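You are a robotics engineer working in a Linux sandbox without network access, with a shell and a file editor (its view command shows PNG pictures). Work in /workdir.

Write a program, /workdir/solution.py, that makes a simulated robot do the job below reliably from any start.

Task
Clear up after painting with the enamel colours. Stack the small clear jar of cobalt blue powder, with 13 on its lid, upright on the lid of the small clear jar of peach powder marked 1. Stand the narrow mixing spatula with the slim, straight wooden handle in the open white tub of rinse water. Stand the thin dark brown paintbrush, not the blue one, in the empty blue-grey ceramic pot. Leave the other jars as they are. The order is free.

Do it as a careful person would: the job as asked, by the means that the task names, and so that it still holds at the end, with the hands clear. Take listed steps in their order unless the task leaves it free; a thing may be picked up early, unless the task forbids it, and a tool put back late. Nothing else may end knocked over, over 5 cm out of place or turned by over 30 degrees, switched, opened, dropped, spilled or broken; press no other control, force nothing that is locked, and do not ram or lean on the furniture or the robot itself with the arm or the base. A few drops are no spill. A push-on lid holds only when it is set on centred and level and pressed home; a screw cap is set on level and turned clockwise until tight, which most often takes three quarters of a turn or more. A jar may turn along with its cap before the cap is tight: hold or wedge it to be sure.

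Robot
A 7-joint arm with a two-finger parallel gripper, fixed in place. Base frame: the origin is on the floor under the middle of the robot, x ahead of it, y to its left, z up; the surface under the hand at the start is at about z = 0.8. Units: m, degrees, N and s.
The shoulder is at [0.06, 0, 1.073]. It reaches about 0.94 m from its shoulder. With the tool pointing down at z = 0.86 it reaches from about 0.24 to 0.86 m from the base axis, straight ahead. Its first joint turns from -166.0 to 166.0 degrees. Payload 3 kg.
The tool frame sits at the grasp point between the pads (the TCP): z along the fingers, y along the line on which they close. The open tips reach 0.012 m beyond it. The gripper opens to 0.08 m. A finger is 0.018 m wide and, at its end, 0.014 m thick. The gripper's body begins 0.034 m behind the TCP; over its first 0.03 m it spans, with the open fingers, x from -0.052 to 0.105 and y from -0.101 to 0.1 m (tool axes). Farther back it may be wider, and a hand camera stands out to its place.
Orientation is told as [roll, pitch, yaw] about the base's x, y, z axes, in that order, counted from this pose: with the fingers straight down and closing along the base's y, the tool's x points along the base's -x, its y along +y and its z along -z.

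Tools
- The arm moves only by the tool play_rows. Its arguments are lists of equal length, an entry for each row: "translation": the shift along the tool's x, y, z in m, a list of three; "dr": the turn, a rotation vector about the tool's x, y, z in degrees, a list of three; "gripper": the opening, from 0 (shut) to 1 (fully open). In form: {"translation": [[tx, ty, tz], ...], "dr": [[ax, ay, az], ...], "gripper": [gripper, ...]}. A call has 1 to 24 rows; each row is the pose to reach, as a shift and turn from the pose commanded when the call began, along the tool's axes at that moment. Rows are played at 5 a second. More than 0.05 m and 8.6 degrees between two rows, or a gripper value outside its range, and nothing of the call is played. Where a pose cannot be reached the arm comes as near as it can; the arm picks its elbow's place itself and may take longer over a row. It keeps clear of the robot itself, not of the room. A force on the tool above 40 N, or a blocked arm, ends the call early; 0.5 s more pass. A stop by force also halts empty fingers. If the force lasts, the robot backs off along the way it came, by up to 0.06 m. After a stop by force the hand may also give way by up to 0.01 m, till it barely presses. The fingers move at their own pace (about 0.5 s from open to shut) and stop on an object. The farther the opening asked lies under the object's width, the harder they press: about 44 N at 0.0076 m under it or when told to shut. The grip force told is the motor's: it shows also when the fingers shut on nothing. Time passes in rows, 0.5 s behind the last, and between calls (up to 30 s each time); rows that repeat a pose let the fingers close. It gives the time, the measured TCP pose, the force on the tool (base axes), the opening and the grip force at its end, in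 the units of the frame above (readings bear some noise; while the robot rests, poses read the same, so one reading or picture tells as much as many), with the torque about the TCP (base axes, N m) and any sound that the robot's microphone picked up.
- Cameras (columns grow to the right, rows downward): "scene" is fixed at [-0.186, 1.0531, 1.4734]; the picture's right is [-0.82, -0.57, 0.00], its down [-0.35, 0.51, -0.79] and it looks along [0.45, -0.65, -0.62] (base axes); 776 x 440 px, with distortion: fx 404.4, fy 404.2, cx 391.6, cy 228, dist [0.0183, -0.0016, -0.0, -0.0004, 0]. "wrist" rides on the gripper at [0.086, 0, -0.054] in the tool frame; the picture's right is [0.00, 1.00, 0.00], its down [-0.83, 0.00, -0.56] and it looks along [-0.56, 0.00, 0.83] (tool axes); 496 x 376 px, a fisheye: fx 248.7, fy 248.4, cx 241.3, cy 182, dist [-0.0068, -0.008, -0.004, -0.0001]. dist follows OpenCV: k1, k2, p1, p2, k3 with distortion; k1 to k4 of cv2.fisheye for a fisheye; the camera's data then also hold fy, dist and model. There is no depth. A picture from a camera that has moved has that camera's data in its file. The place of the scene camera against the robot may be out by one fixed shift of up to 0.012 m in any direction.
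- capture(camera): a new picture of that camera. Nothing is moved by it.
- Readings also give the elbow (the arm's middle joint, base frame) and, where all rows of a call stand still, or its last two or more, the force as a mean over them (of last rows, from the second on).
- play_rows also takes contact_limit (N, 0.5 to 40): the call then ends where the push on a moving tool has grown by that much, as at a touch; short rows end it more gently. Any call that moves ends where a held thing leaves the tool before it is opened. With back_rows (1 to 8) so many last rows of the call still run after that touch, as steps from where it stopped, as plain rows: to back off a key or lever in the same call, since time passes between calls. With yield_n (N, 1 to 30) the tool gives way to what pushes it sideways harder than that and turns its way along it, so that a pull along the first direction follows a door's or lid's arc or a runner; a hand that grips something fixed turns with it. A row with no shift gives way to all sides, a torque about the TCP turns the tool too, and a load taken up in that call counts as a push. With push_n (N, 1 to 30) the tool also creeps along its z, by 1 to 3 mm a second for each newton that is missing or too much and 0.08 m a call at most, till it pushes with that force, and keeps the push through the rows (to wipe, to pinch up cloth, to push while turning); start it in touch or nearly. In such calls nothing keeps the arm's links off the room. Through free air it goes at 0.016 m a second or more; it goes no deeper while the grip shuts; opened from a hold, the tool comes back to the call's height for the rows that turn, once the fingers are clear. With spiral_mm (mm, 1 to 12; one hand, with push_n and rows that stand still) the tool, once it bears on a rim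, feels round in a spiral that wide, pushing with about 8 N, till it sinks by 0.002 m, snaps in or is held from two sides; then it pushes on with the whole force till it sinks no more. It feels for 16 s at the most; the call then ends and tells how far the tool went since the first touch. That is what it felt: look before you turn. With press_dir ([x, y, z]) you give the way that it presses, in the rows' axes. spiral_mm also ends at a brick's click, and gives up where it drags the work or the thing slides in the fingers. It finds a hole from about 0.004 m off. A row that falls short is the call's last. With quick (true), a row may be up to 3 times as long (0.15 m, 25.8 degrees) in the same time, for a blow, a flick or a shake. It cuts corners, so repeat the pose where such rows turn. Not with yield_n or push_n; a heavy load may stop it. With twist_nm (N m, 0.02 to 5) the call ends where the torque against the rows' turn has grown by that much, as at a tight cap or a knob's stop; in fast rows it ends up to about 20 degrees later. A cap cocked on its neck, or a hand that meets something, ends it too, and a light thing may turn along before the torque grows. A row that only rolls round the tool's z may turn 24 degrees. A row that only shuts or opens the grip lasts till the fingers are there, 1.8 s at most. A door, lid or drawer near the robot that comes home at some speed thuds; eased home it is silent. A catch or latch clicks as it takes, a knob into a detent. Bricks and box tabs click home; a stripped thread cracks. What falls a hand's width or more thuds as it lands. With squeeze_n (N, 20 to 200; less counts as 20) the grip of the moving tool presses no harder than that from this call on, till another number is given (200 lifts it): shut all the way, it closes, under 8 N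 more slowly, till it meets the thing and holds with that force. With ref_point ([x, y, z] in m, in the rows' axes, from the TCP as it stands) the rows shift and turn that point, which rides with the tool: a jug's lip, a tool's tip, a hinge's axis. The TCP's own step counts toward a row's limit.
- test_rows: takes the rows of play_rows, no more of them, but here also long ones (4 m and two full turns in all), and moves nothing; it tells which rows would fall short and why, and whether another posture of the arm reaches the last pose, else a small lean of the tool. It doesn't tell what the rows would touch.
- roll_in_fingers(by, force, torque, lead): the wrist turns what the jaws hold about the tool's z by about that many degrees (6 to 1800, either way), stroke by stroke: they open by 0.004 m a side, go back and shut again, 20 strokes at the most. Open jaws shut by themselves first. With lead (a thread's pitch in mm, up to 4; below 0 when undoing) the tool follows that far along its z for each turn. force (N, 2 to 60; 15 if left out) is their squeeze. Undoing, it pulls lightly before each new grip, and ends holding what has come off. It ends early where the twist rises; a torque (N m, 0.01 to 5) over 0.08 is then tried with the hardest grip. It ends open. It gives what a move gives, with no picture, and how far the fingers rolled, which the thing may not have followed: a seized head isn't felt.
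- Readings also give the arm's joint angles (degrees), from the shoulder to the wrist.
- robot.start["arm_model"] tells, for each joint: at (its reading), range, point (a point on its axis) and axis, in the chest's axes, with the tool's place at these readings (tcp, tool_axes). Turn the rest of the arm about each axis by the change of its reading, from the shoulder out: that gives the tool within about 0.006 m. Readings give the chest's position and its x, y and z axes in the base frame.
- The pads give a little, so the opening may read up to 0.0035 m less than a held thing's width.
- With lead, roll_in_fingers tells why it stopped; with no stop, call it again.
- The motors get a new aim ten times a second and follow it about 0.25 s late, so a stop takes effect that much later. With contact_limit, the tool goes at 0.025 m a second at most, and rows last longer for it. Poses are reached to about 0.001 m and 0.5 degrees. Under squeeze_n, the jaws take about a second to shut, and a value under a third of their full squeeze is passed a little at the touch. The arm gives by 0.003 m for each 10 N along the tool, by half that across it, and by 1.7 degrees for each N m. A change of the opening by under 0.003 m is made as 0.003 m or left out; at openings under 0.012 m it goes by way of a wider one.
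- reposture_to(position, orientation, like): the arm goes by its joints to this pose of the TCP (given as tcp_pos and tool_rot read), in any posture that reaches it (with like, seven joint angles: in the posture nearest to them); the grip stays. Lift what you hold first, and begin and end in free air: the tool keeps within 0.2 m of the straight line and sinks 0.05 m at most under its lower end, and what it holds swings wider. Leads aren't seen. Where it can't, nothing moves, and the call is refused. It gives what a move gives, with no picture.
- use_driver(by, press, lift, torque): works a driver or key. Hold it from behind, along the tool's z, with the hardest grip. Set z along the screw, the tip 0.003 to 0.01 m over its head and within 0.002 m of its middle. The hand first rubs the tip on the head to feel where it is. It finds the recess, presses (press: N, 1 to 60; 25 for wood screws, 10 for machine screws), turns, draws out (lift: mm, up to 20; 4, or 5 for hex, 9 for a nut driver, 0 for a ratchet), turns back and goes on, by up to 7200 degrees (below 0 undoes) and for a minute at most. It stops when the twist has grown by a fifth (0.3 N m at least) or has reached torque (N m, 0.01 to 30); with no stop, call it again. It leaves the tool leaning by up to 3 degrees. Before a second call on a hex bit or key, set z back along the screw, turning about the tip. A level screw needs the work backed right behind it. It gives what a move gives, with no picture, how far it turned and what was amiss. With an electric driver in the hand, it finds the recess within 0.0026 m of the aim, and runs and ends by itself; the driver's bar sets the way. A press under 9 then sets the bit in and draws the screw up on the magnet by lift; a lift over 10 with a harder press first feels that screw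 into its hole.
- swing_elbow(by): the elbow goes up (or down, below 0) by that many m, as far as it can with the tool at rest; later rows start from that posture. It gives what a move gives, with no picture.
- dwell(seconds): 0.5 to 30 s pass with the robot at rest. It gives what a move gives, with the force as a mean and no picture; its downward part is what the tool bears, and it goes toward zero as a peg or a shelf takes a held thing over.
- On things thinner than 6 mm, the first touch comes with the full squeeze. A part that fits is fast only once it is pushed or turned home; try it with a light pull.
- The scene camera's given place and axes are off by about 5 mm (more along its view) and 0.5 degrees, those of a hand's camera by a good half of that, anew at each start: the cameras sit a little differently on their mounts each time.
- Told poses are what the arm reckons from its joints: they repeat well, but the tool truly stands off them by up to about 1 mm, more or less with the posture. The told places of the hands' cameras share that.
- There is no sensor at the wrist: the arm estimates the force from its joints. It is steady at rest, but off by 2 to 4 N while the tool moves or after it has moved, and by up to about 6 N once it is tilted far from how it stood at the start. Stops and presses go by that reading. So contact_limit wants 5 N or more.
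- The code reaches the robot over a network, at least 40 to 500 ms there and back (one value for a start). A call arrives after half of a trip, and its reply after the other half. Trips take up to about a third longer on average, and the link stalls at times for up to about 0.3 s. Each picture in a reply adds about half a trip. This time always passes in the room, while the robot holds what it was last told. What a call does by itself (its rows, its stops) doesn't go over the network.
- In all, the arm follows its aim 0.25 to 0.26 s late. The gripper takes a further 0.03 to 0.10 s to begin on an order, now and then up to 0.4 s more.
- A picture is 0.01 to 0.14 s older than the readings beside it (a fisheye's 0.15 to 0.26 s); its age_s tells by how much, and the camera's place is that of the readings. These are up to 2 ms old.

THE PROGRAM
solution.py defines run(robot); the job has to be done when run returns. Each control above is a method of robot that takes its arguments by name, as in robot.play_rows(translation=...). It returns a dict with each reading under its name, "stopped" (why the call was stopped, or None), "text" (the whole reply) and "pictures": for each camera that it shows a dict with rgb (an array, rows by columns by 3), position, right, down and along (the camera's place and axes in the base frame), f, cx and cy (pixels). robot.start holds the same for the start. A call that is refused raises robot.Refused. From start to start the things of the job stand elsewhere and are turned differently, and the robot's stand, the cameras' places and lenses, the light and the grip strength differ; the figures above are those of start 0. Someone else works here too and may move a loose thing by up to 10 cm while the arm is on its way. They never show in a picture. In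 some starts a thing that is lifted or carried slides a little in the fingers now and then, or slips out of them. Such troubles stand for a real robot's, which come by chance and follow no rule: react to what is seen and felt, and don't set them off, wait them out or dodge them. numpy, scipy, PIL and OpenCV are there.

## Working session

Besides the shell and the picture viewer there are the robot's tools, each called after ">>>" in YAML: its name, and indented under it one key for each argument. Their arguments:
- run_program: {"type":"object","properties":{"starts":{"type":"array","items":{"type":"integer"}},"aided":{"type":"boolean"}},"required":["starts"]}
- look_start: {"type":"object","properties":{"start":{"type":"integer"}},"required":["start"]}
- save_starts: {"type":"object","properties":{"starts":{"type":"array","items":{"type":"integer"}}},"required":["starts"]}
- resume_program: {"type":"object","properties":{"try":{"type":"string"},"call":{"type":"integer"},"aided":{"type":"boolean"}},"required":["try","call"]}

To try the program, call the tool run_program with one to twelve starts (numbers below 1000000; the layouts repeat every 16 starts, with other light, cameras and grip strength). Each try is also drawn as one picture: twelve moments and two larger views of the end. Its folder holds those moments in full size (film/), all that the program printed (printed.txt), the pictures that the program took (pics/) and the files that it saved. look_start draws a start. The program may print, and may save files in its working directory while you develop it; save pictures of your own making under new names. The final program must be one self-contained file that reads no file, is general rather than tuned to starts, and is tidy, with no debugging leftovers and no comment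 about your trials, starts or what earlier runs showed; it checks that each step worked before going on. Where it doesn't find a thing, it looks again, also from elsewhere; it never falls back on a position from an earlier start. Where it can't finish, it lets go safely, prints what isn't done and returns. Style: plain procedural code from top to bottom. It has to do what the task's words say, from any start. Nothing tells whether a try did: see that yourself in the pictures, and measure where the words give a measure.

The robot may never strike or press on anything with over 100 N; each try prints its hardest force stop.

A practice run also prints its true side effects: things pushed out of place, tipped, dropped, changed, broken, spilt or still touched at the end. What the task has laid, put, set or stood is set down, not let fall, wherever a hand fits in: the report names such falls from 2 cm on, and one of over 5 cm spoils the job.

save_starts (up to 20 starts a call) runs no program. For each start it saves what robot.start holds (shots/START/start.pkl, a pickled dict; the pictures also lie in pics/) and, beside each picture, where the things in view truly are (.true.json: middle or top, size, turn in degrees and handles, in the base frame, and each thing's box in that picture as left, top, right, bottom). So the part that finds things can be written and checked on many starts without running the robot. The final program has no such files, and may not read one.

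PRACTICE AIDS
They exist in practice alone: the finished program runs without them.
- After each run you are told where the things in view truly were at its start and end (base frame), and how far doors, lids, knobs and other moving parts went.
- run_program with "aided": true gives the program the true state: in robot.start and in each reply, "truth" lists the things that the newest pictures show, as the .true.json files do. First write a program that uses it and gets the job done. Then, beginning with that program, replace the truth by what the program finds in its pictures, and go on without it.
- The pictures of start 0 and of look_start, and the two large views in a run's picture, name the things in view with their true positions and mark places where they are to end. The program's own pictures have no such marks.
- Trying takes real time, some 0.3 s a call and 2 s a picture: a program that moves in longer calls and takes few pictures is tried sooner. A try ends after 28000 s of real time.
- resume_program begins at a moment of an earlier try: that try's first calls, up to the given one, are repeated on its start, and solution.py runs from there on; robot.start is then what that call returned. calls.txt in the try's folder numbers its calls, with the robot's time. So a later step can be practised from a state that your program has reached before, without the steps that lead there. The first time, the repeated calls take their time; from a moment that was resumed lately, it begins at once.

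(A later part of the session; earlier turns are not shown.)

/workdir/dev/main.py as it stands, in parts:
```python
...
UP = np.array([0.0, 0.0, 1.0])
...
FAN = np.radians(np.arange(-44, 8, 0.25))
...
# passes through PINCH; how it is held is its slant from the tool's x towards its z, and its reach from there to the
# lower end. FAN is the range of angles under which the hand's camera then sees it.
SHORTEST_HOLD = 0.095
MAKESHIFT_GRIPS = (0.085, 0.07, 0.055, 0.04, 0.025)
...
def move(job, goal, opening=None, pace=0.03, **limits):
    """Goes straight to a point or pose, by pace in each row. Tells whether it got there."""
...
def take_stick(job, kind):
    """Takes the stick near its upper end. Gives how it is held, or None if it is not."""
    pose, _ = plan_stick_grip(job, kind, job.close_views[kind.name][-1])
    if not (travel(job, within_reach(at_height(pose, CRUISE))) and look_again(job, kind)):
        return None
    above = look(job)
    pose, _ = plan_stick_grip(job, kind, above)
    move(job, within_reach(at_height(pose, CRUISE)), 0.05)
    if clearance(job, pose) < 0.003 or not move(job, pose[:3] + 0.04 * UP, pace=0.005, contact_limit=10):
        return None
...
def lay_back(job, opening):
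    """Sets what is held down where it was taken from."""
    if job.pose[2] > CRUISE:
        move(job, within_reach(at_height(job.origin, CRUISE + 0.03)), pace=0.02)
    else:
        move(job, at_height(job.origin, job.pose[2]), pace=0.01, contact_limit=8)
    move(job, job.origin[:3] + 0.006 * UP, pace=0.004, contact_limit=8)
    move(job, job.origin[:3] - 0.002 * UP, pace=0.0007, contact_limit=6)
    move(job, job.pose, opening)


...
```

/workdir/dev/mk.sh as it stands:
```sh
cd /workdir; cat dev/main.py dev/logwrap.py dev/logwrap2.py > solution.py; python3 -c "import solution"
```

```bash
cd /workdir; f(){ sed -n "$2,$3p" runs/028_start$1/log.txt | sed 's/ q\[.*//;s/stand_stick:[0-9]*\///;s/take_stick:1[0-9][0-9][0-9]\///;s/mixing //;s/; the commanded.*//' | cut -c1-130; echo; }; f 134 668 677; f 134 715 747; f 96 660 668; f 100 570 598; f 100 212 231
```

```text
      held fine brush [32.   0.  20.7] yaw 86.0 tilt 26 [0.798, 0.808]
 636.3 play_ take_stick:737/shut:537 p[0.3766 0.3682 0.8146] r[-0 15 86.] g0.0051/21 f[-2 0 1.]
      held fine brush [32.   0.  20.7] yaw 86.0 tilt 26 [0.798, 0.808]
 638.0 play_ take_stick:743 p[0.3764 0.3679 0.8398] r[-0 15 86.] g0.0051/21 f[-1 -1 1.]
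      held fine brush [32.7  0.8 21.1] yaw 86.0 tilt 26 [0.823, 0.834]
 639.4 play_ take_stick:744 p[0.3767 0.3681 0.9163] r[-0 15 86.] g0.0000/16 f[-1 -0 1.]
   !! stopped in row 4: the held thing left the tool
      MOVED fine brush [0.373, 0.331, 0.828] 86.0 -> [0.374, 0.344, 0.803] 86.0 27
    >> take_stick ['fine brush'] None
 640.7 play_ rise:542 p[0.3764 0.3677 0.94 ] r[-0 15 86.] g0.0000/16 f[-2 -0 -0.]

   pic 90 take_stick:715
    >> plan_stick_grip ['fine brush'] (array([ 0.37580671,  0.36886668,  0.815     , 86.28731389, 15.        ]), np.float64(0.016)
 667.8 play_ take_stick:717 p[0.3758 0.3686 0.9401] r[-0 15 86.] g0.0495/0 f[-1 -0 1.]
 672.1 play_ take_stick:718 p[0.3758 0.3685 0.855 ] r[-0 15 86.] g0.0495/0 f[0 1 1.]
   pic 91 take_stick:720/look_again:666
      score 0.94 [0.378 0.396 0.803] 266
      FIND fine brush [0.3745 0.3452 0.803  0.3686 0.2544 0.803 ] err [0.5 1.2 0.  1.  1.2 0. ]
    >> look_again ['fine brush'] True
    >> plan_stick_grip ['fine brush'] (array([ 0.37611717,  0.37018375,  0.815     , 86.29928324, 15.        ]), np.float64(0.016)
 674.2 play_ take_stick:725 p[0.3758 0.3699 0.8551] r[-0 15 86.] g0.0156/0 f[-0 1 0.]
 678.9 play_ take_stick:726 p[0.3764 0.3699 0.8188] r[-0 15 86.] g0.0156/0 f[-1 0 0.]
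 681.9 play_ take_stick:727 p[0.3764 0.3698 0.8144] r[-0 15 86.] g0.0156/0 f[-1 0 1.]
   !! stopped in row 12: the force on the tool changed by as much as was asked
 682.9 play_ take_stick:732 p[0.3764 0.3698 0.8144] r[-0 15 86.] g0.0156/0 f[-1 0 1.]
 684.2 play_ take_stick:735/shut:535 p[0.3764 0.3698 0.8144] r[-0 15 86.] g0.0054/20 f[-1 0 1.]
      held fine brush [22.   0.7 17.8] yaw 86.0 tilt 28 [0.798, 0.808]
 685.3 play_ take_stick:735/shut:536 p[0.3764 0.3698 0.8144] r[-0 15 86.] g0.0051/21 f[-0 0 1.]
      held fine brush [22.   0.7 17.8] yaw 86.0 tilt 28 [0.798, 0.808]
 686.4 play_ take_stick:735/shut:537 p[0.3764 0.3699 0.8144] r[-0 15 86.] g0.0051/21 f[-1 0 1.]
      held fine brush [22.1  0.7 17.8] yaw 86.0 tilt 28 [0.798, 0.808]
 687.6 play_ take_stick:736 p[0.3764 0.3699 0.8144] r[-0 15 86.] g0.0123/0 f[-1 0 1.]
 688.9 play_ take_stick:737/shut:535 p[0.3764 0.3698 0.8144] r[-0 15 86.] g0.0051/21 f[-1 0 1.]
      held fine brush [22.  -0.3 17.7] yaw 86.0 tilt 26 [0.798, 0.808]
 690.0 play_ take_stick:737/shut:536 p[0.3764 0.3698 0.8144] r[-0 15 86.] g0.0051/21 f[-1 1 1.]
      held fine brush [22.  -0.3 17.7] yaw 86.0 tilt 26 [0.798, 0.808]
 691.1 play_ take_stick:737/shut:537 p[0.3764 0.3699 0.8144] r[-0 15 86.] g0.0051/20 f[-0 1 1.]
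      held fine brush [22.1 -0.3 17.8] yaw 86.0 tilt 26 [0.798, 0.808]
 693.0 play_ take_stick:743 p[0.3762 0.3703 0.8401] r[-0 15 86.] g0.0000/15 f[-1 1 -1.]
   !! stopped in row 5: the held thing left the tool
      held fine brush [13.8 -1.3 42.1] yaw 86.0 tilt 9 [0.798, 0.807]
 695.3 play_ take_stick:744 p[0.3759 0.37  0.9804] r[-0 15 86.] g0.0000/16 f[-2 -0 -0.]
    >> take_stick ['fine brush'] None
 696.8 play_ p[0.3759 0.3701 0.9804] r[-0 15 86.] g0.0801/0 f[-2 -0 -0.]

      held fine brush [30.8  0.4 20.2] yaw 144.0 tilt 8 [0.798, 0.808]
 642.2 play_ take_stick:737/shut:537 p[0.266 0.469 0.8146] r[ 0 15 144.] g0.0048/37 f[-1 1 -1.]
      held fine brush [30.8  0.4 20.2] yaw 144.0 tilt 8 [0.798, 0.808]
 644.0 play_ take_stick:743 p[0.2659 0.469 0.8399] r[ 0 15 144.] g0.0048/37 f[-1 0 -1.]
      held fine brush [31.4  1.2 20.7] yaw 144.0 tilt 8 [0.824, 0.833]
 645.8 play_ take_stick:744 p[0.2654 0.4694 0.9526] r[ 0 15 144.] g0.0000/27 f[-0 -0 -0.]
   !! stopped in row 6: the held thing left the tool
      MOVED fine brush [0.294, 0.447, 0.828] 144.0 -> [0.264, 0.468, 0.803] 144.0 27
    >> take_stick ['fine brush'] None

    >> look_again ['fine brush'] True
   pic 75 take_stick:715
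    >> plan_stick_grip ['fine brush'] (array([  0.4589003 ,   0.42047901,   0.815     , 133.75545266,
        15.        ]), np.float64(0.016))
 568.8 play_ take_stick:717 p[0.4589 0.4202 0.9399] r[ -0 15 134.] g0.0500/0 f[ 1 -2 -2.]
 573.1 play_ take_stick:718 p[0.4589 0.4204 0.855 ] r[ -0 15 134.] g0.0500/0 f[ 0 -3 1.]
      MOVED fine brush [0.434, 0.447, 0.803] 134.0 -> [0.406, 0.375, 0.803] 159.0 45
    >> plan_stick_grip ['fine brush'] (array([  0.4589003 ,   0.42047901,   0.815     , 133.75545266,
        15.        ]), np.float64(0.016))
 574.7 play_ take_stick:725 p[0.4589 0.4203 0.855 ] r[ -0 15 134.] g0.0160/0 f[ 0 -3 1.]
 579.5 play_ take_stick:726 p[0.4592 0.4211 0.8189] r[ -0 15 134.] g0.0160/0 f[ 1 -2 1.]
 582.7 play_ take_stick:727 p[0.459 0.4209 0.8142] r[ 0 15 134.] g0.0160/0 f[-1 -2 1.]
   !! stopped in row 12: the force on the tool changed by as much as was asked
 583.9 play_ take_stick:732 p[0.459 0.4209 0.8142] r[ -0 15 134.] g0.0160/0 f[-1 -1 0.]
 585.5 play_ take_stick:735/shut:535 p[0.459 0.4209 0.8143] r[ -0 15 134.] g0.0000/18 f[-1 -1 0.]
      held fine brush [-6.1 70.1  9.9] yaw 159.0 tilt 45 [0.797, 0.808]
 586.7 play_ take_stick:735/shut:536 p[0.459 0.4209 0.8143] r[ -0 15 134.] g0.0000/18 f[-1 -1 0.]
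      held fine brush [-6.1 70.1  9.9] yaw 159.0 tilt 45 [0.797, 0.808]
 587.9 play_ take_stick:735/shut:537 p[0.459 0.4209 0.8143] r[ -0 15 134.] g0.0000/18 f[-1 -2 0.]
      held fine brush [-6.1 70.1  9.9] yaw 159.0 tilt 45 [0.797, 0.808]
 589.3 play_ take_stick:736 p[0.459 0.4209 0.8143] r[ -0 15 134.] g0.0119/0 f[-1 -1 0.]
 590.7 play_ take_stick:737/shut:535 p[0.459 0.4209 0.8143] r[ -0 15 134.] g0.0000/25 f[-1 -1 0.]
      held fine brush [-6.1 70.1  9.9] yaw 159.0 tilt 45 [0.797, 0.808]
 591.9 play_ take_stick:737/shut:536 p[0.459 0.4209 0.8143] r[ -0 15 134.] g0.0000/26 f[-1 -1 0.]
      held fine brush [-6.1 70.1  9.9] yaw 159.0 tilt 45 [0.797, 0.808]
 593.0 play_ take_stick:737/shut:537 p[0.459 0.4209 0.8143] r[ -0 15 134.] g0.0000/25 f[-1 -1 0.]
      held fine brush [-6.1 70.1  9.9] yaw 159.0 tilt 45 [0.797, 0.808]
 594.4 play_ take_stick:739 p[0.459 0.4209 0.8143] r[ -0 15 134.] g0.0160/0 f[-1 -2 0.]
    >> take_stick ['fine brush'] None

      held spatula [-26.6  -0.2  17. ] yaw -125.0 tilt 0 [0.8, 0.809]
 211.8 play_ take_stick:737/shut:537 p[ 0.7548 -0.0721 0.815 ] r[ -0 -12 55.] g0.0048/33 f[ 2 -1 1.]
      held spatula [-26.6  -0.2  17. ] yaw -125.0 tilt 0 [0.8, 0.809]
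 213.6 play_ take_stick:743 p[ 0.7549 -0.0718 0.8371] r[ -0 -12 55.] g0.0048/33 f[ 2 -2 -3.]
      held spatula [-27.1   0.3  17.2] yaw -125.0 tilt 0 [0.822, 0.831]
 216.2 play_ take_stick:744 p[ 0.7543 -0.0719 0.9794] r[ -0 -12 55.] g0.0048/33 f[ 1 -1 -0.]
      held spatula [-27.7  -0.1  16.6] yaw -125.0 tilt 0 [0.965, 0.973]
    >> take_stick ['spatula'] [-12.       0.0497]
    >> roomy_pose ['spatula'] [  0.6344  -0.2122   0.8145  24.9633 -12.    ]
 219.7 play_ lay_back:807 p[ 0.6383 -0.2065 0.9696] r[ -0 -12 26.] g0.0000/15 f[ 3 -1 -0.]
   !! stopped in row 10: the held thing left the tool
      MOVED spatula [0.772, -0.047, 0.969] -125.0 -> [0.68, -0.174, 0.804] -151.0 0
 225.2 play_ lay_back:810 p[ 0.6364 -0.2095 0.8796] r[ -0 -12 26.] g0.0000/16 f[ 1 -2 1.]
 229.2 play_ lay_back:810 p[ 0.6346 -0.212  0.8202] r[ -0 -12 26.] g0.0000/15 f[ 0 -0 0.]
      held spatula [-52.6  14.4  28.1] yaw -151.0 tilt 0 [0.8, 0.808]
 232.6 play_ lay_back:811 p[ 0.635 -0.2119 0.8148] r[ -0 -12 26.] g0.0000/15 f[-2 -1 5.]
      held spatula [-54.3  14.   22.9] yaw -151.0 tilt 3 [0.797, 0.811]
 234.4 play_ lay_back:812 p[ 0.6349 -0.2119 0.8152] r[ -0 -12 26.] g0.0221/0 f[ 0 -3 -0.]
      MOVED spatula [0.681, -0.174, 0.804] -151.0 -> [0.679, -0.172, 0.804] -159.0 3
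    >> lay_back [] None
```

```bash
cd /workdir; python3 - <<'EOF'
s=open('dev/main.py').read()
def rep(a,b):
    global s
    assert s.count(a)==1,(a,s.count(a)); s=s.replace(a,b)
rep('''    move(job, job.origin[:3] + 0.006 * UP, pace=0.004, contact_limit=8)
    move(job, job.origin[:3] - 0.002 * UP, pace=0.0007, contact_limit=6)
    move(job, job.pose, opening)
''','''    if job.gap > 0.002:
        move(job, job.origin[:3] + 0.006 * UP, pace=0.004, contact_limit=8)
        move(job, job.origin[:3] - 0.002 * UP, pace=0.0007, contact_limit=6)
    move(job, job.pose, opening)
''')
rep('''    """Sets what is held down where it was taken from."""''','''    """Sets what is held down in the pose job.origin, which is at first the one that it was taken in."""''')
rep('''# lower end. FAN is the range of angles under which the hand's camera then sees it.
''','''# lower end. FAN is the range of angles under which the hand's camera then sees it. A grip shorter than SHORTEST_HOLD
# is a makeshift, which only serves to lay the stick where there is room for a proper one.
''')
rep('''    """Takes the stick near its upper end. Gives how it is held, or None if it is not."""''','''    """Takes the stick, if possible near its upper end. Gives how it is held, or None if it is not."""''')
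open('dev/main.py','w').write(s)
EOF
awk 'length>120' dev/main.py; cp dev/main.py dev/main_v6.py; cp dev/main.py solution.py; python3 -c "import solution"; python3 -m pyflakes solution.py 2>&1 | head; wc -l solution.py
```

```text
python3.13: No module named pyflakes
1026 solution.py
```

>>> run_program:
  starts: [160,161,162,163,164,165,166,167,168,169,170,171]

```text
start 160: the program ran to its end; ended at 419 s after 215 calls; force stops 0; side effects: none; picture: runs/029_start160/film.png
truly, at the start (base frame, m): cobalt blue powder jar middle [0.282, 0.653, 0.809], turned -45.0 degrees; jar lid middle [0.23, 0.594, 0.815], turned -45.0 degrees; mixing spatula middle [0.191, 0.4, 0.804], turned -47.0 degrees; rinse water tub middle [0.535, 0.469, 0.844], turned -35.0 degrees; fine brush middle [0.14, 0.757, 0.803], turned -18.0 degrees; brush pot middle [0.147, 0.58, 0.842], turned -42.0 degrees; jar lid middle [0.312, 0.51, 0.815], turned -45.0 degrees; jar lid middle [0.284, 0.537, 0.815], turned -45.0 degrees; jar lid middle [0.345, 0.491, 0.815], turned -45.0 degrees; jar lid middle [0.343, 0.533, 0.815], turned -45.0 degrees; jar lid middle [0.361, 0.456, 0.815], turned -45.0 degrees; jar lid middle [0.315, 0.56, 0.815], turned -45.0 degrees; jar lid middle [0.257, 0.565, 0.815], turned -45.0 degrees; jar lid middle [0.376, 0.515, 0.815], turned -45.0 degrees; jar lid middle [0.284, 0.593, 0.815], turned -45.0 degrees; jar lid middle [0.362, 0.569, 0.815], turned -45.0 degrees
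truly, at the end (base frame, m): cobalt blue powder jar middle [0.231, 0.594, 0.829], turned -85.0 degrees; jar lid middle [0.231, 0.594, 0.815], turned -45.0 degrees; mixing spatula middle [0.532, 0.475, 0.858], turned -74.0 degrees; rinse water tub middle [0.535, 0.469, 0.844], turned -35.0 degrees; fine brush middle [0.13, 0.595, 0.883], turned 138.0 degrees; brush pot middle [0.147, 0.58, 0.842], turned -42.0 degrees; jar lid middle [0.231, 0.594, 0.834], turned -85.0 degrees; jar lid middle [0.257, 0.565, 0.815], turned -45.0 degrees; jar lid middle [0.258, 0.621, 0.815], turned -45.0 degrees; peach powder jar middle [0.231, 0.594, 0.809], turned -45.0 degrees; jar lid middle [0.284, 0.593, 0.815], turned -45.0 degrees; jar lid middle [0.284, 0.537, 0.815], turned -45.0 degrees; olive green powder jar middle [0.258, 0.621, 0.809], turned -45.0 degrees; powder spoon middle [0.212, 0.426, 0.803], turned -42.0 degrees; jar lid middle [0.307, 0.624, 0.815], turned -45.0 degrees; jar lid middle [0.315, 0.56, 0.815], turned -45.0 degrees
truly, parts that move: timer dial turns from 0 (shut) to 300 (open) degrees: 0 at the start, 0 to 0 on the way, 0 at the end; timer start key slides from 0 (shut) to 2 (open) mm: -0 at the start, -0 to -0 on the way, -0 at the end; scale power key slides from 0 (shut) to 2 (open) mm: -0 at the start, -0 to -0 on the way, -0 at the end; scale tare key slides from 0 (shut) to 2 (open) mm: -0 at the start, -0 to -0 on the way, -0 at the end
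All three steps are done and checked.

start 161: the program ran to its end; ended at 414 s after 225 calls; force stops 0; side effects: none; picture: runs/029_start161/film.png
truly, at the start (base frame, m): cobalt blue powder jar middle [0.611, 0.262, 0.809], turned -90.0 degrees; jar lid middle [0.533, 0.257, 0.815], turned -90.0 degrees; mixing spatula middle [0.415, 0.367, 0.804], turned -11.0 degrees; rinse water tub middle [0.67, -0.095, 0.844], turned -90.0 degrees; fine brush middle [0.585, 0.436, 0.803], turned -63.0 degrees; brush pot middle [0.416, 0.495, 0.842], turned -118.0 degrees; red paint pot lid middle [0.415, -0.01, 0.827], turned -90.0 degrees; leaf green paint pot lid middle [0.415, -0.066, 0.827], turned -90.0 degrees; sky blue paint pot lid middle [0.415, -0.122, 0.827], turned -90.0 degrees; red paint pot middle [0.415, -0.01, 0.815], turned -90.0 degrees; leaf green paint pot middle [0.415, -0.066, 0.815], turned -90.0 degrees; jar lid middle [0.528, 0.066, 0.815], turned -90.0 degrees; sky blue paint pot middle [0.415, -0.122, 0.815], turned -90.0 degrees; white mixing dish middle [0.55, -0.06, 0.81], turned -90.0 degrees; blue mixing dish middle [0.525, -0.125, 0.81], turned -90.0 degrees; jar lid middle [0.577, 0.059, 0.815], turned -90.0 degrees
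truly, at the end (base frame, m): cobalt blue powder jar middle [0.533, 0.257, 0.829], turned -90.0 degrees; jar lid middle [0.533, 0.257, 0.815], turned -90.0 degrees; mixing spatula middle [0.674, -0.09, 0.858], turned -127.0 degrees; rinse water tub middle [0.67, -0.095, 0.844], turned -90.0 degrees; fine brush middle [0.408, 0.515, 0.883], turned 110.0 degrees; brush pot middle [0.416, 0.495, 0.842], turned -118.0 degrees; clear flux jar lid middle [0.54, 0.565, 0.839], turned -90.0 degrees; clear flux jar middle [0.54, 0.565, 0.821], turned -90.0 degrees; steel burnisher middle [0.432, 0.649, 0.808], turned -80.0 degrees; eraser middle [0.615, 0.512, 0.805], turned -28.0 degrees; red enamel sifter middle [0.539, 0.688, 0.815], turned 145.0 degrees; jar lid middle [0.533, 0.257, 0.834], turned -90.0 degrees; blank white disc middle [0.625, 0.585, 0.801], turned -90.0 degrees; graphite box lid middle [0.678, 0.435, 0.809], turned -96.0 degrees; peach powder jar middle [0.533, 0.257, 0.809], turned -90.0 degrees; jar lid middle [0.571, 0.256, 0.815], turned -90.0 degrees
truly, parts that move: timer dial turns from 0 (shut) to 300 (open) degrees: 0 at the start, 0 to 0 on the way, 0 at the end; timer start key slides from 0 (shut) to 2 (open) mm: -0 at the start, -0 to -0 on the way, -0 at the end; scale power key slides from 0 (shut) to 2 (open) mm: -0 at the start, -0 to -0 on the way, -0 at the end; scale tare key slides from 0 (shut) to 2 (open) mm: -0 at the start, -0 to -0 on the way, -0 at the end; sprayer button slides from 0 (shut) to 4 (open) mm: -0 at the start, -0 to -0 on the way, -0 at the end
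All three steps are done and checked.

start 162: the program ran to its end; ended at 415 s after 224 calls; force stops 0; side effects: none; picture: runs/029_start162/film.png
truly, at the start (base frame, m): cobalt blue powder jar middle [0.611, 0.362, 0.809], turned -90.0 degrees; jar lid middle [0.533, 0.357, 0.815], turned -90.0 degrees; mixing spatula middle [0.354, 0.314, 0.804], turned -90.0 degrees; rinse water tub middle [0.819, 0.014, 0.844], turned 173.0 degrees; fine brush middle [0.585, 0.536, 0.803], turned -63.0 degrees; brush pot middle [0.463, 0.539, 0.842], turned 122.0 degrees; powder spoon middle [0.4, 0.251, 0.803], turned -86.0 degrees; jar lid middle [0.531, 0.317, 0.815], turned -90.0 degrees; jar lid middle [0.531, 0.279, 0.815], turned -90.0 degrees
truly, at the end (base frame, m): cobalt blue powder jar middle [0.533, 0.357, 0.829], turned -90.0 degrees; jar lid middle [0.533, 0.357, 0.815], turned -90.0 degrees; mixing spatula middle [0.822, 0.02, 0.858], turned -120.0 degrees; rinse water tub middle [0.819, 0.014, 0.844], turned 173.0 degrees; fine brush middle [0.454, 0.559, 0.883], turned 112.0 degrees; brush pot middle [0.463, 0.539, 0.842], turned 122.0 degrees; clear flux jar lid middle [0.54, 0.665, 0.839], turned -90.0 degrees; jar lid middle [0.533, 0.357, 0.834], turned -90.0 degrees; clear flux jar middle [0.54, 0.665, 0.821], turned -90.0 degrees; eraser middle [0.615, 0.612, 0.805], turned -28.0 degrees; jar lid middle [0.571, 0.357, 0.815], turned -90.0 degrees; jar lid middle [0.531, 0.317, 0.815], turned -90.0 degrees; graphite box lid middle [0.678, 0.535, 0.809], turned -96.0 degrees; jar lid middle [0.57, 0.318, 0.815], turned -90.0 degrees; blank white disc middle [0.625, 0.685, 0.801], turned -90.0 degrees; jar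 lid middle [0.609, 0.324, 0.815], turned -90.0 degrees
truly, parts that move: scale power key slides from 0 (shut) to 2 (open) mm: -0 at the start, -0 to -0 on the way, -0 at the end; timer start key slides from 0 (shut) to 2 (open) mm: -0 at the start, -0 to -0 on the way, -0 at the end; timer dial turns from 0 (shut) to 300 (open) degrees: 0 at the start, 0 to 0 on the way, 0 at the end; scale tare key slides from 0 (shut) to 2 (open) mm: -0 at the start, -0 to -0 on the way, -0 at the end; pipette bulb slides from 0 (shut) to 3 (open) mm: -0 at the start, -0 to -0 on the way, -0 at the end
All three steps are done and checked.

start 163: the program ran to its end; ended at 413 s after 222 calls; force stops 0; side effects: none; picture: runs/029_start163/film.png
truly, at the start (base frame, m): cobalt blue powder jar middle [0.561, 0.262, 0.809], turned -90.0 degrees; jar lid middle [0.483, 0.257, 0.815], turned -90.0 degrees; mixing spatula middle [0.338, 0.337, 0.804], turned 178.0 degrees; rinse water tub middle [0.729, -0.082, 0.844], turned -171.0 degrees; fine brush middle [0.535, 0.436, 0.803], turned -63.0 degrees; brush pot middle [0.356, 0.449, 0.842], turned -56.0 degrees
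truly, at the end (base frame, m): cobalt blue powder jar middle [0.483, 0.258, 0.829], turned -90.0 degrees; jar lid middle [0.483, 0.257, 0.815], turned -90.0 degrees; mixing spatula middle [0.733, -0.077, 0.858], turned -130.0 degrees; rinse water tub middle [0.729, -0.082, 0.844], turned -171.0 degrees; fine brush middle [0.344, 0.468, 0.883], turned 119.0 degrees; brush pot middle [0.356, 0.449, 0.842], turned -56.0 degrees; clear flux jar lid middle [0.49, 0.565, 0.839], turned -90.0 degrees; clear flux jar middle [0.49, 0.565, 0.821], turned -90.0 degrees; jar lid middle [0.483, 0.258, 0.834], turned -90.0 degrees; eraser middle [0.565, 0.512, 0.805], turned -28.0 degrees; steel burnisher middle [0.382, 0.649, 0.808], turned -80.0 degrees; peach powder jar middle [0.483, 0.257, 0.809], turned -90.0 degrees; jar lid middle [0.521, 0.257, 0.815], turned -90.0 degrees; jar lid middle [0.481, 0.217, 0.815], turned -90.0 degrees; olive green powder jar middle [0.521, 0.257, 0.809], turned -90.0 degrees; yellow powder jar middle [0.481, 0.217, 0.809], turned -90.0 degrees
truly, parts that move: scale power key slides from 0 (shut) to 2 (open) mm: -0 at the start, -0 to -0 on the way, -0 at the end; scale tare key slides from 0 (shut) to 2 (open) mm: -0 at the start, -0 to -0 on the way, -0 at the end; pencil tin lid turns from 0 (shut) to 110 (open) degrees: -0 at the start, -0 to -0 on the way, -0 at the end; timer start key slides from 0 (shut) to 2 (open) mm: -0 at the start, -0 to -0 on the way, -0 at the end; timer dial turns from 0 (shut) to 300 (open) degrees: 0 at the start, 0 to 0 on the way, 0 at the end; sprayer button slides from 0 (shut) to 4 (open) mm: -0 at the start, -0 to -0 on the way, -0 at the end; pipette bulb slides from 0 (shut) to 3 (open) mm: -0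 at the start, -0 to -0 on the way, -0 at the end
All three steps are done and checked.

start 164: the program ran to its end; ended at 390 s after 221 calls; force stops 0; side effects: none; picture: runs/029_start164/film.png
truly, at the start (base frame, m): cobalt blue powder jar middle [0.611, 0.362, 0.809], turned -90.0 degrees; jar lid middle [0.533, 0.357, 0.815], turned -90.0 degrees; mixing spatula middle [0.428, 0.436, 0.804], turned -173.0 degrees; rinse water tub middle [0.761, 0.019, 0.844], turned 77.0 degrees; fine brush middle [0.585, 0.536, 0.803], turned -63.0 degrees; brush pot middle [0.434, 0.526, 0.842], turned 120.0 degrees; powder spoon middle [0.4, 0.251, 0.803], turned -86.0 degrees; jar lid middle [0.531, 0.278, 0.815], turned -90.0 degrees; jar lid middle [0.531, 0.317, 0.815], turned -90.0 degrees; red paint pot lid middle [0.415, 0.09, 0.827], turned -90.0 degrees; jar lid middle [0.531, 0.24, 0.815], turned -90.0 degrees; yellow powder jar middle [0.531, 0.317, 0.809], turned -90.0 degrees; jar lid middle [0.541, 0.203, 0.815], turned -90.0 degrees; red paint pot middle [0.415, 0.09, 0.815], turned -90.0 degrees; jar lid middle [0.528, 0.166, 0.815], turned -90.0 degrees; jar lid middle [0.569, 0.273, 0.815], turned -90.0 degrees
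truly, at the end (base frame, m): cobalt blue powder jar middle [0.533, 0.358, 0.829], turned -90.0 degrees; jar lid middle [0.533, 0.357, 0.815], turned -90.0 degrees; mixing spatula middle [0.764, 0.026, 0.858], turned -116.0 degrees; rinse water tub middle [0.761, 0.019, 0.844], turned 77.0 degrees; fine brush middle [0.423, 0.545, 0.883], turned 114.0 degrees; brush pot middle [0.434, 0.526, 0.842], turned 120.0 degrees; clear flux jar lid middle [0.54, 0.665, 0.839], turned -90.0 degrees; jar lid middle [0.533, 0.358, 0.834], turned -90.0 degrees; clear flux jar middle [0.54, 0.665, 0.821], turned -90.0 degrees; peach powder jar middle [0.533, 0.357, 0.809], turned -90.0 degrees; jar lid middle [0.571, 0.356, 0.815], turned -90.0 degrees; eraser middle [0.615, 0.612, 0.805], turned -28.0 degrees; jar lid middle [0.531, 0.317, 0.815], turned -90.0 degrees; yellow powder jar middle [0.531, 0.317, 0.809], turned -90.0 degrees; jar lid middle [0.57, 0.318, 0.815], turned -90.0 degrees; graphite box lid middle [0.678, 0.535, 0.809], turned -96.0 degrees
truly, parts that move: scale tare key slides from 0 (shut) to 2 (open) mm: -0 at the start, -0 to -0 on the way, -0 at the end; scale power key slides from 0 (shut) to 2 (open) mm: -0 at the start, -0 to -0 on the way, -0 at the end; pencil tin lid turns from 0 (shut) to 110 (open) degrees: -0 at the start, -0 to -0 on the way, -0 at the end; timer start key slides from 0 (shut) to 2 (open) mm: -0 at the start, -0 to -0 on the way, -0 at the end; pipette bulb slides from 0 (shut) to 3 (open) mm: -0 at the start, -0 to -0 on the way, -0 at the end
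All three steps are done and checked.

start 165: the program ran to its end; ended at 406 s after 212 calls; force stops 0; side effects: none; picture: runs/029_start165/film.png
truly, at the start (base frame, m): jar lid middle [0.583, 0.257, 0.815], turned -90.0 degrees; mixing spatula middle [0.41, 0.202, 0.804], turned 99.0 degrees; rinse water tub middle [0.72, -0.095, 0.844], turned -90.0 degrees; fine brush middle [0.635, 0.436, 0.803], turned -63.0 degrees; brush pot middle [0.457, 0.516, 0.842], turned 177.0 degrees
truly, at the end (base frame, m): cobalt blue powder jar middle [0.584, 0.257, 0.829], turned -90.0 degrees; jar lid middle [0.583, 0.257, 0.815], turned -90.0 degrees; mixing spatula middle [0.723, -0.089, 0.858], turned -126.0 degrees; rinse water tub middle [0.72, -0.095, 0.844], turned -90.0 degrees; fine brush middle [0.449, 0.537, 0.883], turned 110.0 degrees; brush pot middle [0.457, 0.516, 0.842], turned 177.0 degrees; clear flux jar lid middle [0.59, 0.565, 0.839], turned -90.0 degrees; clear flux jar middle [0.59, 0.565, 0.821], turned -90.0 degrees; steel burnisher middle [0.482, 0.649, 0.808], turned -80.0 degrees; eraser middle [0.665, 0.512, 0.805], turned -28.0 degrees; red enamel sifter middle [0.589, 0.688, 0.815], turned 145.0 degrees; blank white disc middle [0.675, 0.585, 0.801], turned -90.0 degrees; sprayer button middle [0.75, 0.725, 0.966], slid to -0.0 (shut 0.0, open 0.004); jar lid middle [0.584, 0.257, 0.834], turned -90.0 degrees; leaf disc middle [0.705, 0.622, 0.801], turned -50.0 degrees; graphite box lid middle [0.728, 0.435, 0.809], turned -96.0 degrees
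truly, parts that move: scale tare key slides from 0 (shut) to 2 (open) mm: -0 at the start, -0 to -0 on the way, -0 at the end; scale power key slides from 0 (shut) to 2 (open) mm: -0 at the start, -0 to -0 on the way, -0 at the end; sprayer button slides from 0 (shut) to 4 (open) mm: -0 at the start, -0 to -0 on the way, -0 at the end
All three steps are done and checked.

start 166: the program ran to its end; ended at 425 s after 222 calls; force stops 0; side effects: none; picture: runs/029_start166/film.png
truly, at the start (base frame, m): jar lid middle [0.533, 0.307, 0.815], turned -90.0 degrees; mixing spatula middle [0.437, 0.349, 0.804], turned -119.0 degrees; rinse water tub middle [0.646, -0.007, 0.844], turned -6.0 degrees; fine brush middle [0.585, 0.486, 0.803], turned -63.0 degrees; brush pot middle [0.408, 0.483, 0.842], turned -4.0 degrees; leaf green paint pot lid middle [0.415, -0.016, 0.827], turned -90.0 degrees; sky blue paint pot lid middle [0.415, -0.072, 0.827], turned -90.0 degrees; red paint pot lid middle [0.415, 0.04, 0.827], turned -90.0 degrees; leaf green paint pot middle [0.415, -0.016, 0.815], turned -90.0 degrees; sky blue paint pot middle [0.415, -0.072, 0.815], turned -90.0 degrees; red paint pot middle [0.415, 0.04, 0.815], turned -90.0 degrees; blue mixing dish middle [0.525, -0.075, 0.81], turned -90.0 degrees; white mixing dish middle [0.55, -0.01, 0.81], turned -90.0 degrees; jar lid middle [0.527, 0.117, 0.815], turned -90.0 degrees; scale tare key middle [0.501, -0.198, 0.815], slid to -0.0 (shut 0.0, open 0.002); pink powder jar middle [0.528, 0.116, 0.809], turned -90.0 degrees
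truly, at the end (base frame, m): cobalt blue powder jar middle [0.533, 0.307, 0.829], turned -90.0 degrees; jar lid middle [0.533, 0.307, 0.815], turned -90.0 degrees; mixing spatula middle [0.65, -0.002, 0.858], turned -122.0 degrees; rinse water tub middle [0.646, -0.007, 0.844], turned -6.0 degrees; fine brush middle [0.401, 0.504, 0.883], turned 111.0 degrees; brush pot middle [0.408, 0.483, 0.842], turned -4.0 degrees; clear flux jar lid middle [0.54, 0.615, 0.839], turned -90.0 degrees; jar lid middle [0.533, 0.307, 0.834], turned -90.0 degrees; clear flux jar middle [0.54, 0.615, 0.821], turned -90.0 degrees; peach powder jar middle [0.533, 0.307, 0.809], turned -90.0 degrees; eraser middle [0.615, 0.562, 0.805], turned -28.0 degrees; jar lid middle [0.571, 0.307, 0.815], turned -90.0 degrees; jar lid middle [0.531, 0.267, 0.815], turned -90.0 degrees; steel burnisher middle [0.432, 0.699, 0.808], turned -80.0 degrees; yellow powder jar middle [0.531, 0.267, 0.809], turned -90.0 degrees; powder spoon middle [0.4, 0.201, 0.803], turned -86.0 degrees
truly, parts that move: scale tare key slides from 0 (shut) to 2 (open) mm: -0 at the start, -0 to -0 on the way, -0 at the end; scale power key slides from 0 (shut) to 2 (open) mm: -0 at the start, -0 to -0 on the way, -0 at the end
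All three steps are done and checked.

start 167: the program ran to its end; ended at 418 s after 220 calls; force stops 0; side effects: none; picture: runs/029_start167/film.png
truly, at the start (base frame, m): cobalt blue powder jar middle [0.561, 0.362, 0.809], turned -90.0 degrees; jar lid middle [0.483, 0.357, 0.815], turned -90.0 degrees; mixing spatula middle [0.414, 0.268, 0.804], turned 114.0 degrees; rinse water tub middle [0.584, 0.033, 0.844], turned -67.0 degrees; fine brush middle [0.535, 0.536, 0.803], turned -63.0 degrees; brush pot middle [0.437, 0.513, 0.842], turned -6.0 degrees; sky blue paint pot lid middle [0.365, -0.022, 0.827], turned -90.0 degrees; leaf green paint pot lid middle [0.365, 0.034, 0.827], turned -90.0 degrees; sky blue paint pot middle [0.365, -0.022, 0.815], turned -90.0 degrees; red paint pot lid middle [0.365, 0.09, 0.827], turned -90.0 degrees; leaf green paint pot middle [0.365, 0.034, 0.815], turned -90.0 degrees; blue mixing dish middle [0.475, -0.025, 0.81], turned -90.0 degrees; red paint pot middle [0.365, 0.09, 0.815], turned -90.0 degrees; scale tare key middle [0.451, -0.148, 0.815], slid to -0.0 (shut 0.0, open 0.002); white mixing dish middle [0.5, 0.04, 0.81], turned -90.0 degrees; pocket scale middle [0.405, -0.18, 0.809], turned -90.0 degrees
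truly, at the end (base frame, m): cobalt blue powder jar middle [0.483, 0.357, 0.829], turned -90.0 degrees; jar lid middle [0.483, 0.357, 0.815], turned -90.0 degrees; mixing spatula middle [0.588, 0.038, 0.858], turned -118.0 degrees; rinse water tub middle [0.584, 0.033, 0.844], turned -67.0 degrees; fine brush middle [0.431, 0.534, 0.883], turned 112.0 degrees; brush pot middle [0.437, 0.513, 0.842], turned -6.0 degrees; clear flux jar lid middle [0.49, 0.665, 0.839], turned -90.0 degrees; jar lid middle [0.483, 0.357, 0.834], turned -90.0 degrees; clear flux jar middle [0.49, 0.665, 0.821], turned -90.0 degrees; jar lid middle [0.521, 0.357, 0.815], turned -90.0 degrees; peach powder jar middle [0.483, 0.357, 0.809], turned -90.0 degrees; eraser middle [0.565, 0.612, 0.805], turned -28.0 degrees; olive green powder jar middle [0.521, 0.357, 0.809], turned -90.0 degrees; jar lid middle [0.481, 0.317, 0.815], turned -90.0 degrees; graphite box lid middle [0.628, 0.535, 0.809], turned -96.0 degrees; jar lid middle [0.52, 0.318, 0.815], turned -90.0 degrees
truly, parts that move: scale tare key slides from 0 (shut) to 2 (open) mm: -0 at the start, -0 to -0 on the way, -0 at the end; timer dial turns from 0 (shut) to 300 (open) degrees: 0 at the start, 0 to 0 on the way, 0 at the end; timer start key slides from 0 (shut) to 2 (open) mm: -0 at the start, -0 to -0 on the way, -0 at the end; scale power key slides from 0 (shut) to 2 (open) mm: -0 at the start, -0 to -0 on the way, -0 at the end; pencil tin lid turns from 0 (shut) to 110 (open) degrees: -0 at the start, -0 to -0 on the way, -0 at the end
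All three steps are done and checked.

start 168: the program did not end by itself; ended at 38 s after 39 calls; force stops 0; side effects: none; picture: runs/029_start168/film.png
truly, at the start (base frame, m): cobalt blue powder jar middle [0.212, 0.653, 0.809], turned -45.0 degrees; jar lid middle [0.16, 0.594, 0.815], turned -45.0 degrees; mixing spatula middle [0.12, 0.4, 0.804], turned -47.0 degrees; rinse water tub middle [0.464, 0.468, 0.844], turned 151.0 degrees; fine brush middle [0.07, 0.757, 0.803], turned -18.0 degrees; brush pot middle [-0.017, 0.699, 0.842], turned 37.0 degrees; jar lid middle [0.214, 0.537, 0.815], turned -45.0 degrees; jar lid middle [0.241, 0.51, 0.815], turned -45.0 degrees; jar lid middle [0.187, 0.565, 0.815], turned -45.0 degrees; jar lid middle [0.244, 0.56, 0.815], turned -45.0 degrees; jar lid middle [0.275, 0.491, 0.815], turned -45.0 degrees; orange powder jar middle [0.214, 0.537, 0.809], turned -45.0 degrees; jar lid middle [0.272, 0.533, 0.815], turned -45.0 degrees; jar lid middle [0.214, 0.592, 0.815], turned -45.0 degrees; red powder jar middle [0.241, 0.51, 0.809], turned -45.0 degrees; yellow powder jar middle [0.187, 0.565, 0.809], turned -45.0 degrees
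truly, at the end (base frame, m): cobalt blue powder jar middle [0.212, 0.653, 0.809], turned -45.0 degrees; jar lid middle [0.16, 0.594, 0.815], turned -45.0 degrees; mixing spatula middle [0.12, 0.4, 0.804], turned -47.0 degrees; rinse water tub middle [0.464, 0.468, 0.844], turned 151.0 degrees; fine brush middle [0.07, 0.757, 0.803], turned -18.0 degrees; brush pot middle [-0.017, 0.699, 0.842], turned 37.0 degrees; clear flux jar lid middle [-0.053, 0.817, 0.839], turned -45.0 degrees; clear flux jar middle [-0.053, 0.817, 0.821], turned -45.0 degrees; peach powder jar middle [0.16, 0.594, 0.809], turned -45.0 degrees; powder spoon middle [0.14, 0.425, 0.803], turned -41.0 degrees; steel burnisher middle [-0.189, 0.799, 0.808], turned -35.0 degrees; jar lid middle [0.187, 0.565, 0.815], turned -45.0 degrees; jar lid middle [0.187, 0.621, 0.815], turned -45.0 degrees; yellow powder jar middle [0.187, 0.565, 0.809], turned -45.0 degrees; eraser middle [0.037, 0.832, 0.805], turned 17.0 degrees; olive green powder jar middle [0.187, 0.621, 0.809], turned -45.0 degrees
truly, parts that move: timer dial turns from 0 (shut) to 300 (open) degrees: 0 at the start, 0 to 0 on the way, 0 at the end; scale power key slides from 0 (shut) to 2 (open) mm: -0 at the start, -0 to -0 on the way, -0 at the end; timer start key slides from 0 (shut) to 2 (open) mm: -0 at the start, -0 to -0 on the way, -0 at the end; scale tare key slides from 0 (shut) to 2 (open) mm: -0 at the start, -0 to -0 on the way, -0 at the end; pencil tin lid turns from 0 (shut) to 110 (open) degrees: -0 at the start, -0 to -0 on the way, -0 at the end

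start 169: the program ran to its end; ended at 535 s after 236 calls; force stops 0; side effects: none; picture: runs/029_start169/film.png
truly, at the start (base frame, m): cobalt blue powder jar middle [0.611, 0.262, 0.809], turned -90.0 degrees; jar lid middle [0.533, 0.257, 0.815], turned -90.0 degrees; mixing spatula middle [0.368, 0.147, 0.804], turned -92.0 degrees; rinse water tub middle [0.767, -0.088, 0.844], turned 140.0 degrees; fine brush middle [0.585, 0.436, 0.803], turned -63.0 degrees; brush pot middle [0.431, 0.461, 0.842], turned 66.0 degrees; red paint pot lid middle [0.415, -0.01, 0.827], turned -90.0 degrees; leaf green paint pot lid middle [0.415, -0.066, 0.827], turned -90.0 degrees; sky blue paint pot lid middle [0.415, -0.122, 0.827], turned -90.0 degrees; red paint pot middle [0.415, -0.01, 0.815], turned -90.0 degrees; leaf green paint pot middle [0.415, -0.066, 0.815], turned -90.0 degrees; jar lid middle [0.528, 0.066, 0.815], turned -90.0 degrees; sky blue paint pot middle [0.415, -0.122, 0.815], turned -90.0 degrees; white mixing dish middle [0.55, -0.06, 0.81], turned -90.0 degrees; pink powder jar middle [0.528, 0.066, 0.809], turned -90.0 degrees; jar lid middle [0.541, 0.103, 0.815], turned -90.0 degrees
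truly, at the end (base frame, m): cobalt blue powder jar middle [0.533, 0.257, 0.829], turned -90.0 degrees; jar lid middle [0.533, 0.257, 0.815], turned -90.0 degrees; mixing spatula middle [0.771, -0.083, 0.858], turned -127.0 degrees; rinse water tub middle [0.767, -0.088, 0.844], turned 140.0 degrees; fine brush middle [0.423, 0.482, 0.883], turned 110.0 degrees; brush pot middle [0.431, 0.461, 0.842], turned 66.0 degrees; clear flux jar lid middle [0.54, 0.565, 0.839], turned -90.0 degrees; clear flux jar middle [0.54, 0.565, 0.821], turned -90.0 degrees; jar lid middle [0.533, 0.257, 0.834], turned -90.0 degrees; eraser middle [0.615, 0.512, 0.805], turned -28.0 degrees; steel burnisher middle [0.432, 0.649, 0.808], turned -80.0 degrees; peach powder jar middle [0.533, 0.257, 0.809], turned -90.0 degrees; jar lid middle [0.571, 0.256, 0.815], turned -90.0 degrees; blank white disc middle [0.625, 0.585, 0.801], turned -90.0 degrees; red enamel sifter middle [0.539, 0.688, 0.815], turned 145.0 degrees; graphite box lid middle [0.678, 0.435, 0.809], turned -96.0 degrees
truly, parts that move: scale power key slides from 0 (shut) to 2 (open) mm: -0 at the start, -0 to -0 on the way, -0 at the end; timer start key slides from 0 (shut) to 2 (open) mm: -0 at the start, -0 to -0 on the way, -0 at the end; timer dial turns from 0 (shut) to 300 (open) degrees: 0 at the start, 0 to 0 on the way, 0 at the end; scale tare key slides from 0 (shut) to 2 (open) mm: -0 at the start, -0 to -0 on the way, -0 at the end; sprayer button slides from 0 (shut) to 4 (open) mm: -0 at the start, -0 to -0 on the way, -0 at the end; pipette bulb slides from 0 (shut) to 3 (open) mm: -0 at the start, -0 to -0 on the way, -0 at the end
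All three steps are done and checked.

start 170: the program ran to its end; ended at 426 s after 218 calls; force stops 0; side effects: none; picture: runs/029_start170/film.png
truly, at the start (base frame, m): cobalt blue powder jar middle [0.247, 0.689, 0.809], turned -45.0 degrees; jar lid middle [0.195, 0.629, 0.815], turned -45.0 degrees; mixing spatula middle [0.194, 0.557, 0.804], turned 126.0 degrees; rinse water tub middle [0.516, 0.492, 0.844], turned -103.0 degrees; fine brush middle [0.105, 0.793, 0.803], turned -18.0 degrees; brush pot middle [0.087, 0.667, 0.842], turned 137.0 degrees; leaf green paint pot lid middle [0.34, 0.318, 0.827], turned -45.0 degrees; red paint pot lid middle [0.3, 0.357, 0.827], turned -45.0 degrees; sky blue paint pot lid middle [0.38, 0.278, 0.827], turned -45.0 degrees; leaf green paint pot middle [0.34, 0.318, 0.815], turned -45.0 degrees; red paint pot middle [0.3, 0.357, 0.815], turned -45.0 degrees; sky blue paint pot middle [0.38, 0.278, 0.815], turned -45.0 degrees; blue mixing dish middle [0.459, 0.354, 0.81], turned -45.0 degrees; white mixing dish middle [0.431, 0.417, 0.81], turned -45.0 degrees; jar lid middle [0.326, 0.491, 0.815], turned -45.0 degrees; jar lid middle [0.31, 0.526, 0.815], turned -45.0 degrees
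truly, at the end (base frame, m): cobalt blue powder jar middle [0.195, 0.63, 0.829], turned -20.0 degrees; jar lid middle [0.195, 0.63, 0.815], turned -45.0 degrees; mixing spatula middle [0.515, 0.499, 0.858], turned -75.0 degrees; rinse water tub middle [0.516, 0.492, 0.844], turned -103.0 degrees; fine brush middle [0.069, 0.68, 0.883], turned 145.0 degrees; brush pot middle [0.087, 0.667, 0.842], turned 137.0 degrees; jar lid middle [0.195, 0.63, 0.834], turned -20.0 degrees; jar lid middle [0.222, 0.656, 0.815], turned -45.0 degrees; peach powder jar middle [0.195, 0.63, 0.809], turned -45.0 degrees; jar lid middle [0.222, 0.6, 0.815], turned -45.0 degrees; olive green powder jar middle [0.222, 0.656, 0.809], turned -45.0 degrees; jar lid middle [0.249, 0.628, 0.815], turned -45.0 degrees; jar lid middle [0.249, 0.572, 0.815], turned -45.0 degrees; jar lid middle [0.272, 0.66, 0.815], turned -45.0 degrees; clear flux jar lid middle [-0.018, 0.852, 0.839], turned -45.0 degrees; jar lid middle [0.279, 0.596, 0.815], turned -45.0 degrees
truly, parts that move: timer dial turns from 0 (shut) to 300 (open) degrees: 0 at the start, 0 to 0 on the way, 0 at the end; timer start key slides from 0 (shut) to 2 (open) mm: -0 at the start, -0 to -0 on the way, -0 at the end; scale power key slides from 0 (shut) to 2 (open) mm: -0 at the start, -0 to -0 on the way, -0 at the end; scale tare key slides from 0 (shut) to 2 (open) mm: -0 at the start, -0 to -0 on the way, -0 at the end
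All three steps are done and checked.

start 171: the program ran to its end; ended at 388 s after 217 calls; force stops 0; side effects: none; picture: runs/029_start171/film.png
truly, at the start (base frame, m): cobalt blue powder jar middle [0.247, 0.689, 0.809], turned -45.0 degrees; jar lid middle [0.195, 0.629, 0.815], turned -45.0 degrees; mixing spatula middle [0.343, 0.392, 0.804], turned -39.0 degrees; rinse water tub middle [0.5, 0.506, 0.844], turned -163.0 degrees; fine brush middle [0.105, 0.793, 0.803], turned -18.0 degrees; brush pot middle [0.035, 0.624, 0.842], turned -124.0 degrees; sky blue paint pot lid middle [0.38, 0.278, 0.827], turned -45.0 degrees; leaf green paint pot lid middle [0.34, 0.318, 0.827], turned -45.0 degrees; sky blue paint pot middle [0.38, 0.278, 0.815], turned -45.0 degrees; red paint pot lid middle [0.3, 0.357, 0.827], turned -45.0 degrees; leaf green paint pot middle [0.34, 0.318, 0.815], turned -45.0 degrees; red paint pot middle [0.3, 0.357, 0.815], turned -45.0 degrees; blue mixing dish middle [0.459, 0.354, 0.81], turned -45.0 degrees; scale tare key middle [0.53, 0.25, 0.815], slid to -0.0 (shut 0.0, open 0.002); pocket scale middle [0.52, 0.195, 0.809], turned -45.0 degrees; white mixing dish middle [0.431, 0.417, 0.81], turned -45.0 degrees
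truly, at the end (base frame, m): cobalt blue powder jar middle [0.195, 0.629, 0.829], turned -45.0 degrees; jar lid middle [0.195, 0.629, 0.815], turned -45.0 degrees; mixing spatula middle [0.498, 0.513, 0.858], turned -72.0 degrees; rinse water tub middle [0.5, 0.507, 0.844], turned -164.0 degrees; fine brush middle [0.017, 0.636, 0.883], turned 149.0 degrees; brush pot middle [0.035, 0.624, 0.842], turned -124.0 degrees; jar lid middle [0.195, 0.629, 0.834], turned -45.0 degrees; peach powder jar middle [0.195, 0.629, 0.809], turned -45.0 degrees; jar lid middle [0.222, 0.6, 0.815], turned -45.0 degrees; jar lid middle [0.222, 0.656, 0.815], turned -45.0 degrees; yellow powder jar middle [0.222, 0.6, 0.809], turned -45.0 degrees; powder spoon middle [0.176, 0.461, 0.803], turned -41.0 degrees; clear flux jar lid middle [-0.018, 0.852, 0.839], turned -45.0 degrees; olive green powder jar middle [0.222, 0.656, 0.809], turned -45.0 degrees; jar lid middle [0.249, 0.628, 0.815], turned -45.0 degrees; jar lid middle [0.249, 0.572, 0.815], turned -45.0 degrees
truly, parts that move: scale tare key slides from 0 (shut) to 2 (open) mm: -0 at the start, -0 to -0 on the way, -0 at the end; timer dial turns from 0 (shut) to 300 (open) degrees: 0 at the start, 0 to 0 on the way, 0 at the end; timer start key slides from 0 (shut) to 2 (open) mm: -0 at the start, -0 to -0 on the way, -0 at the end; scale power key slides from 0 (shut) to 2 (open) mm: -0 at the start, -0 to -0 on the way, -0 at the end
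All three steps are done and checked.
```

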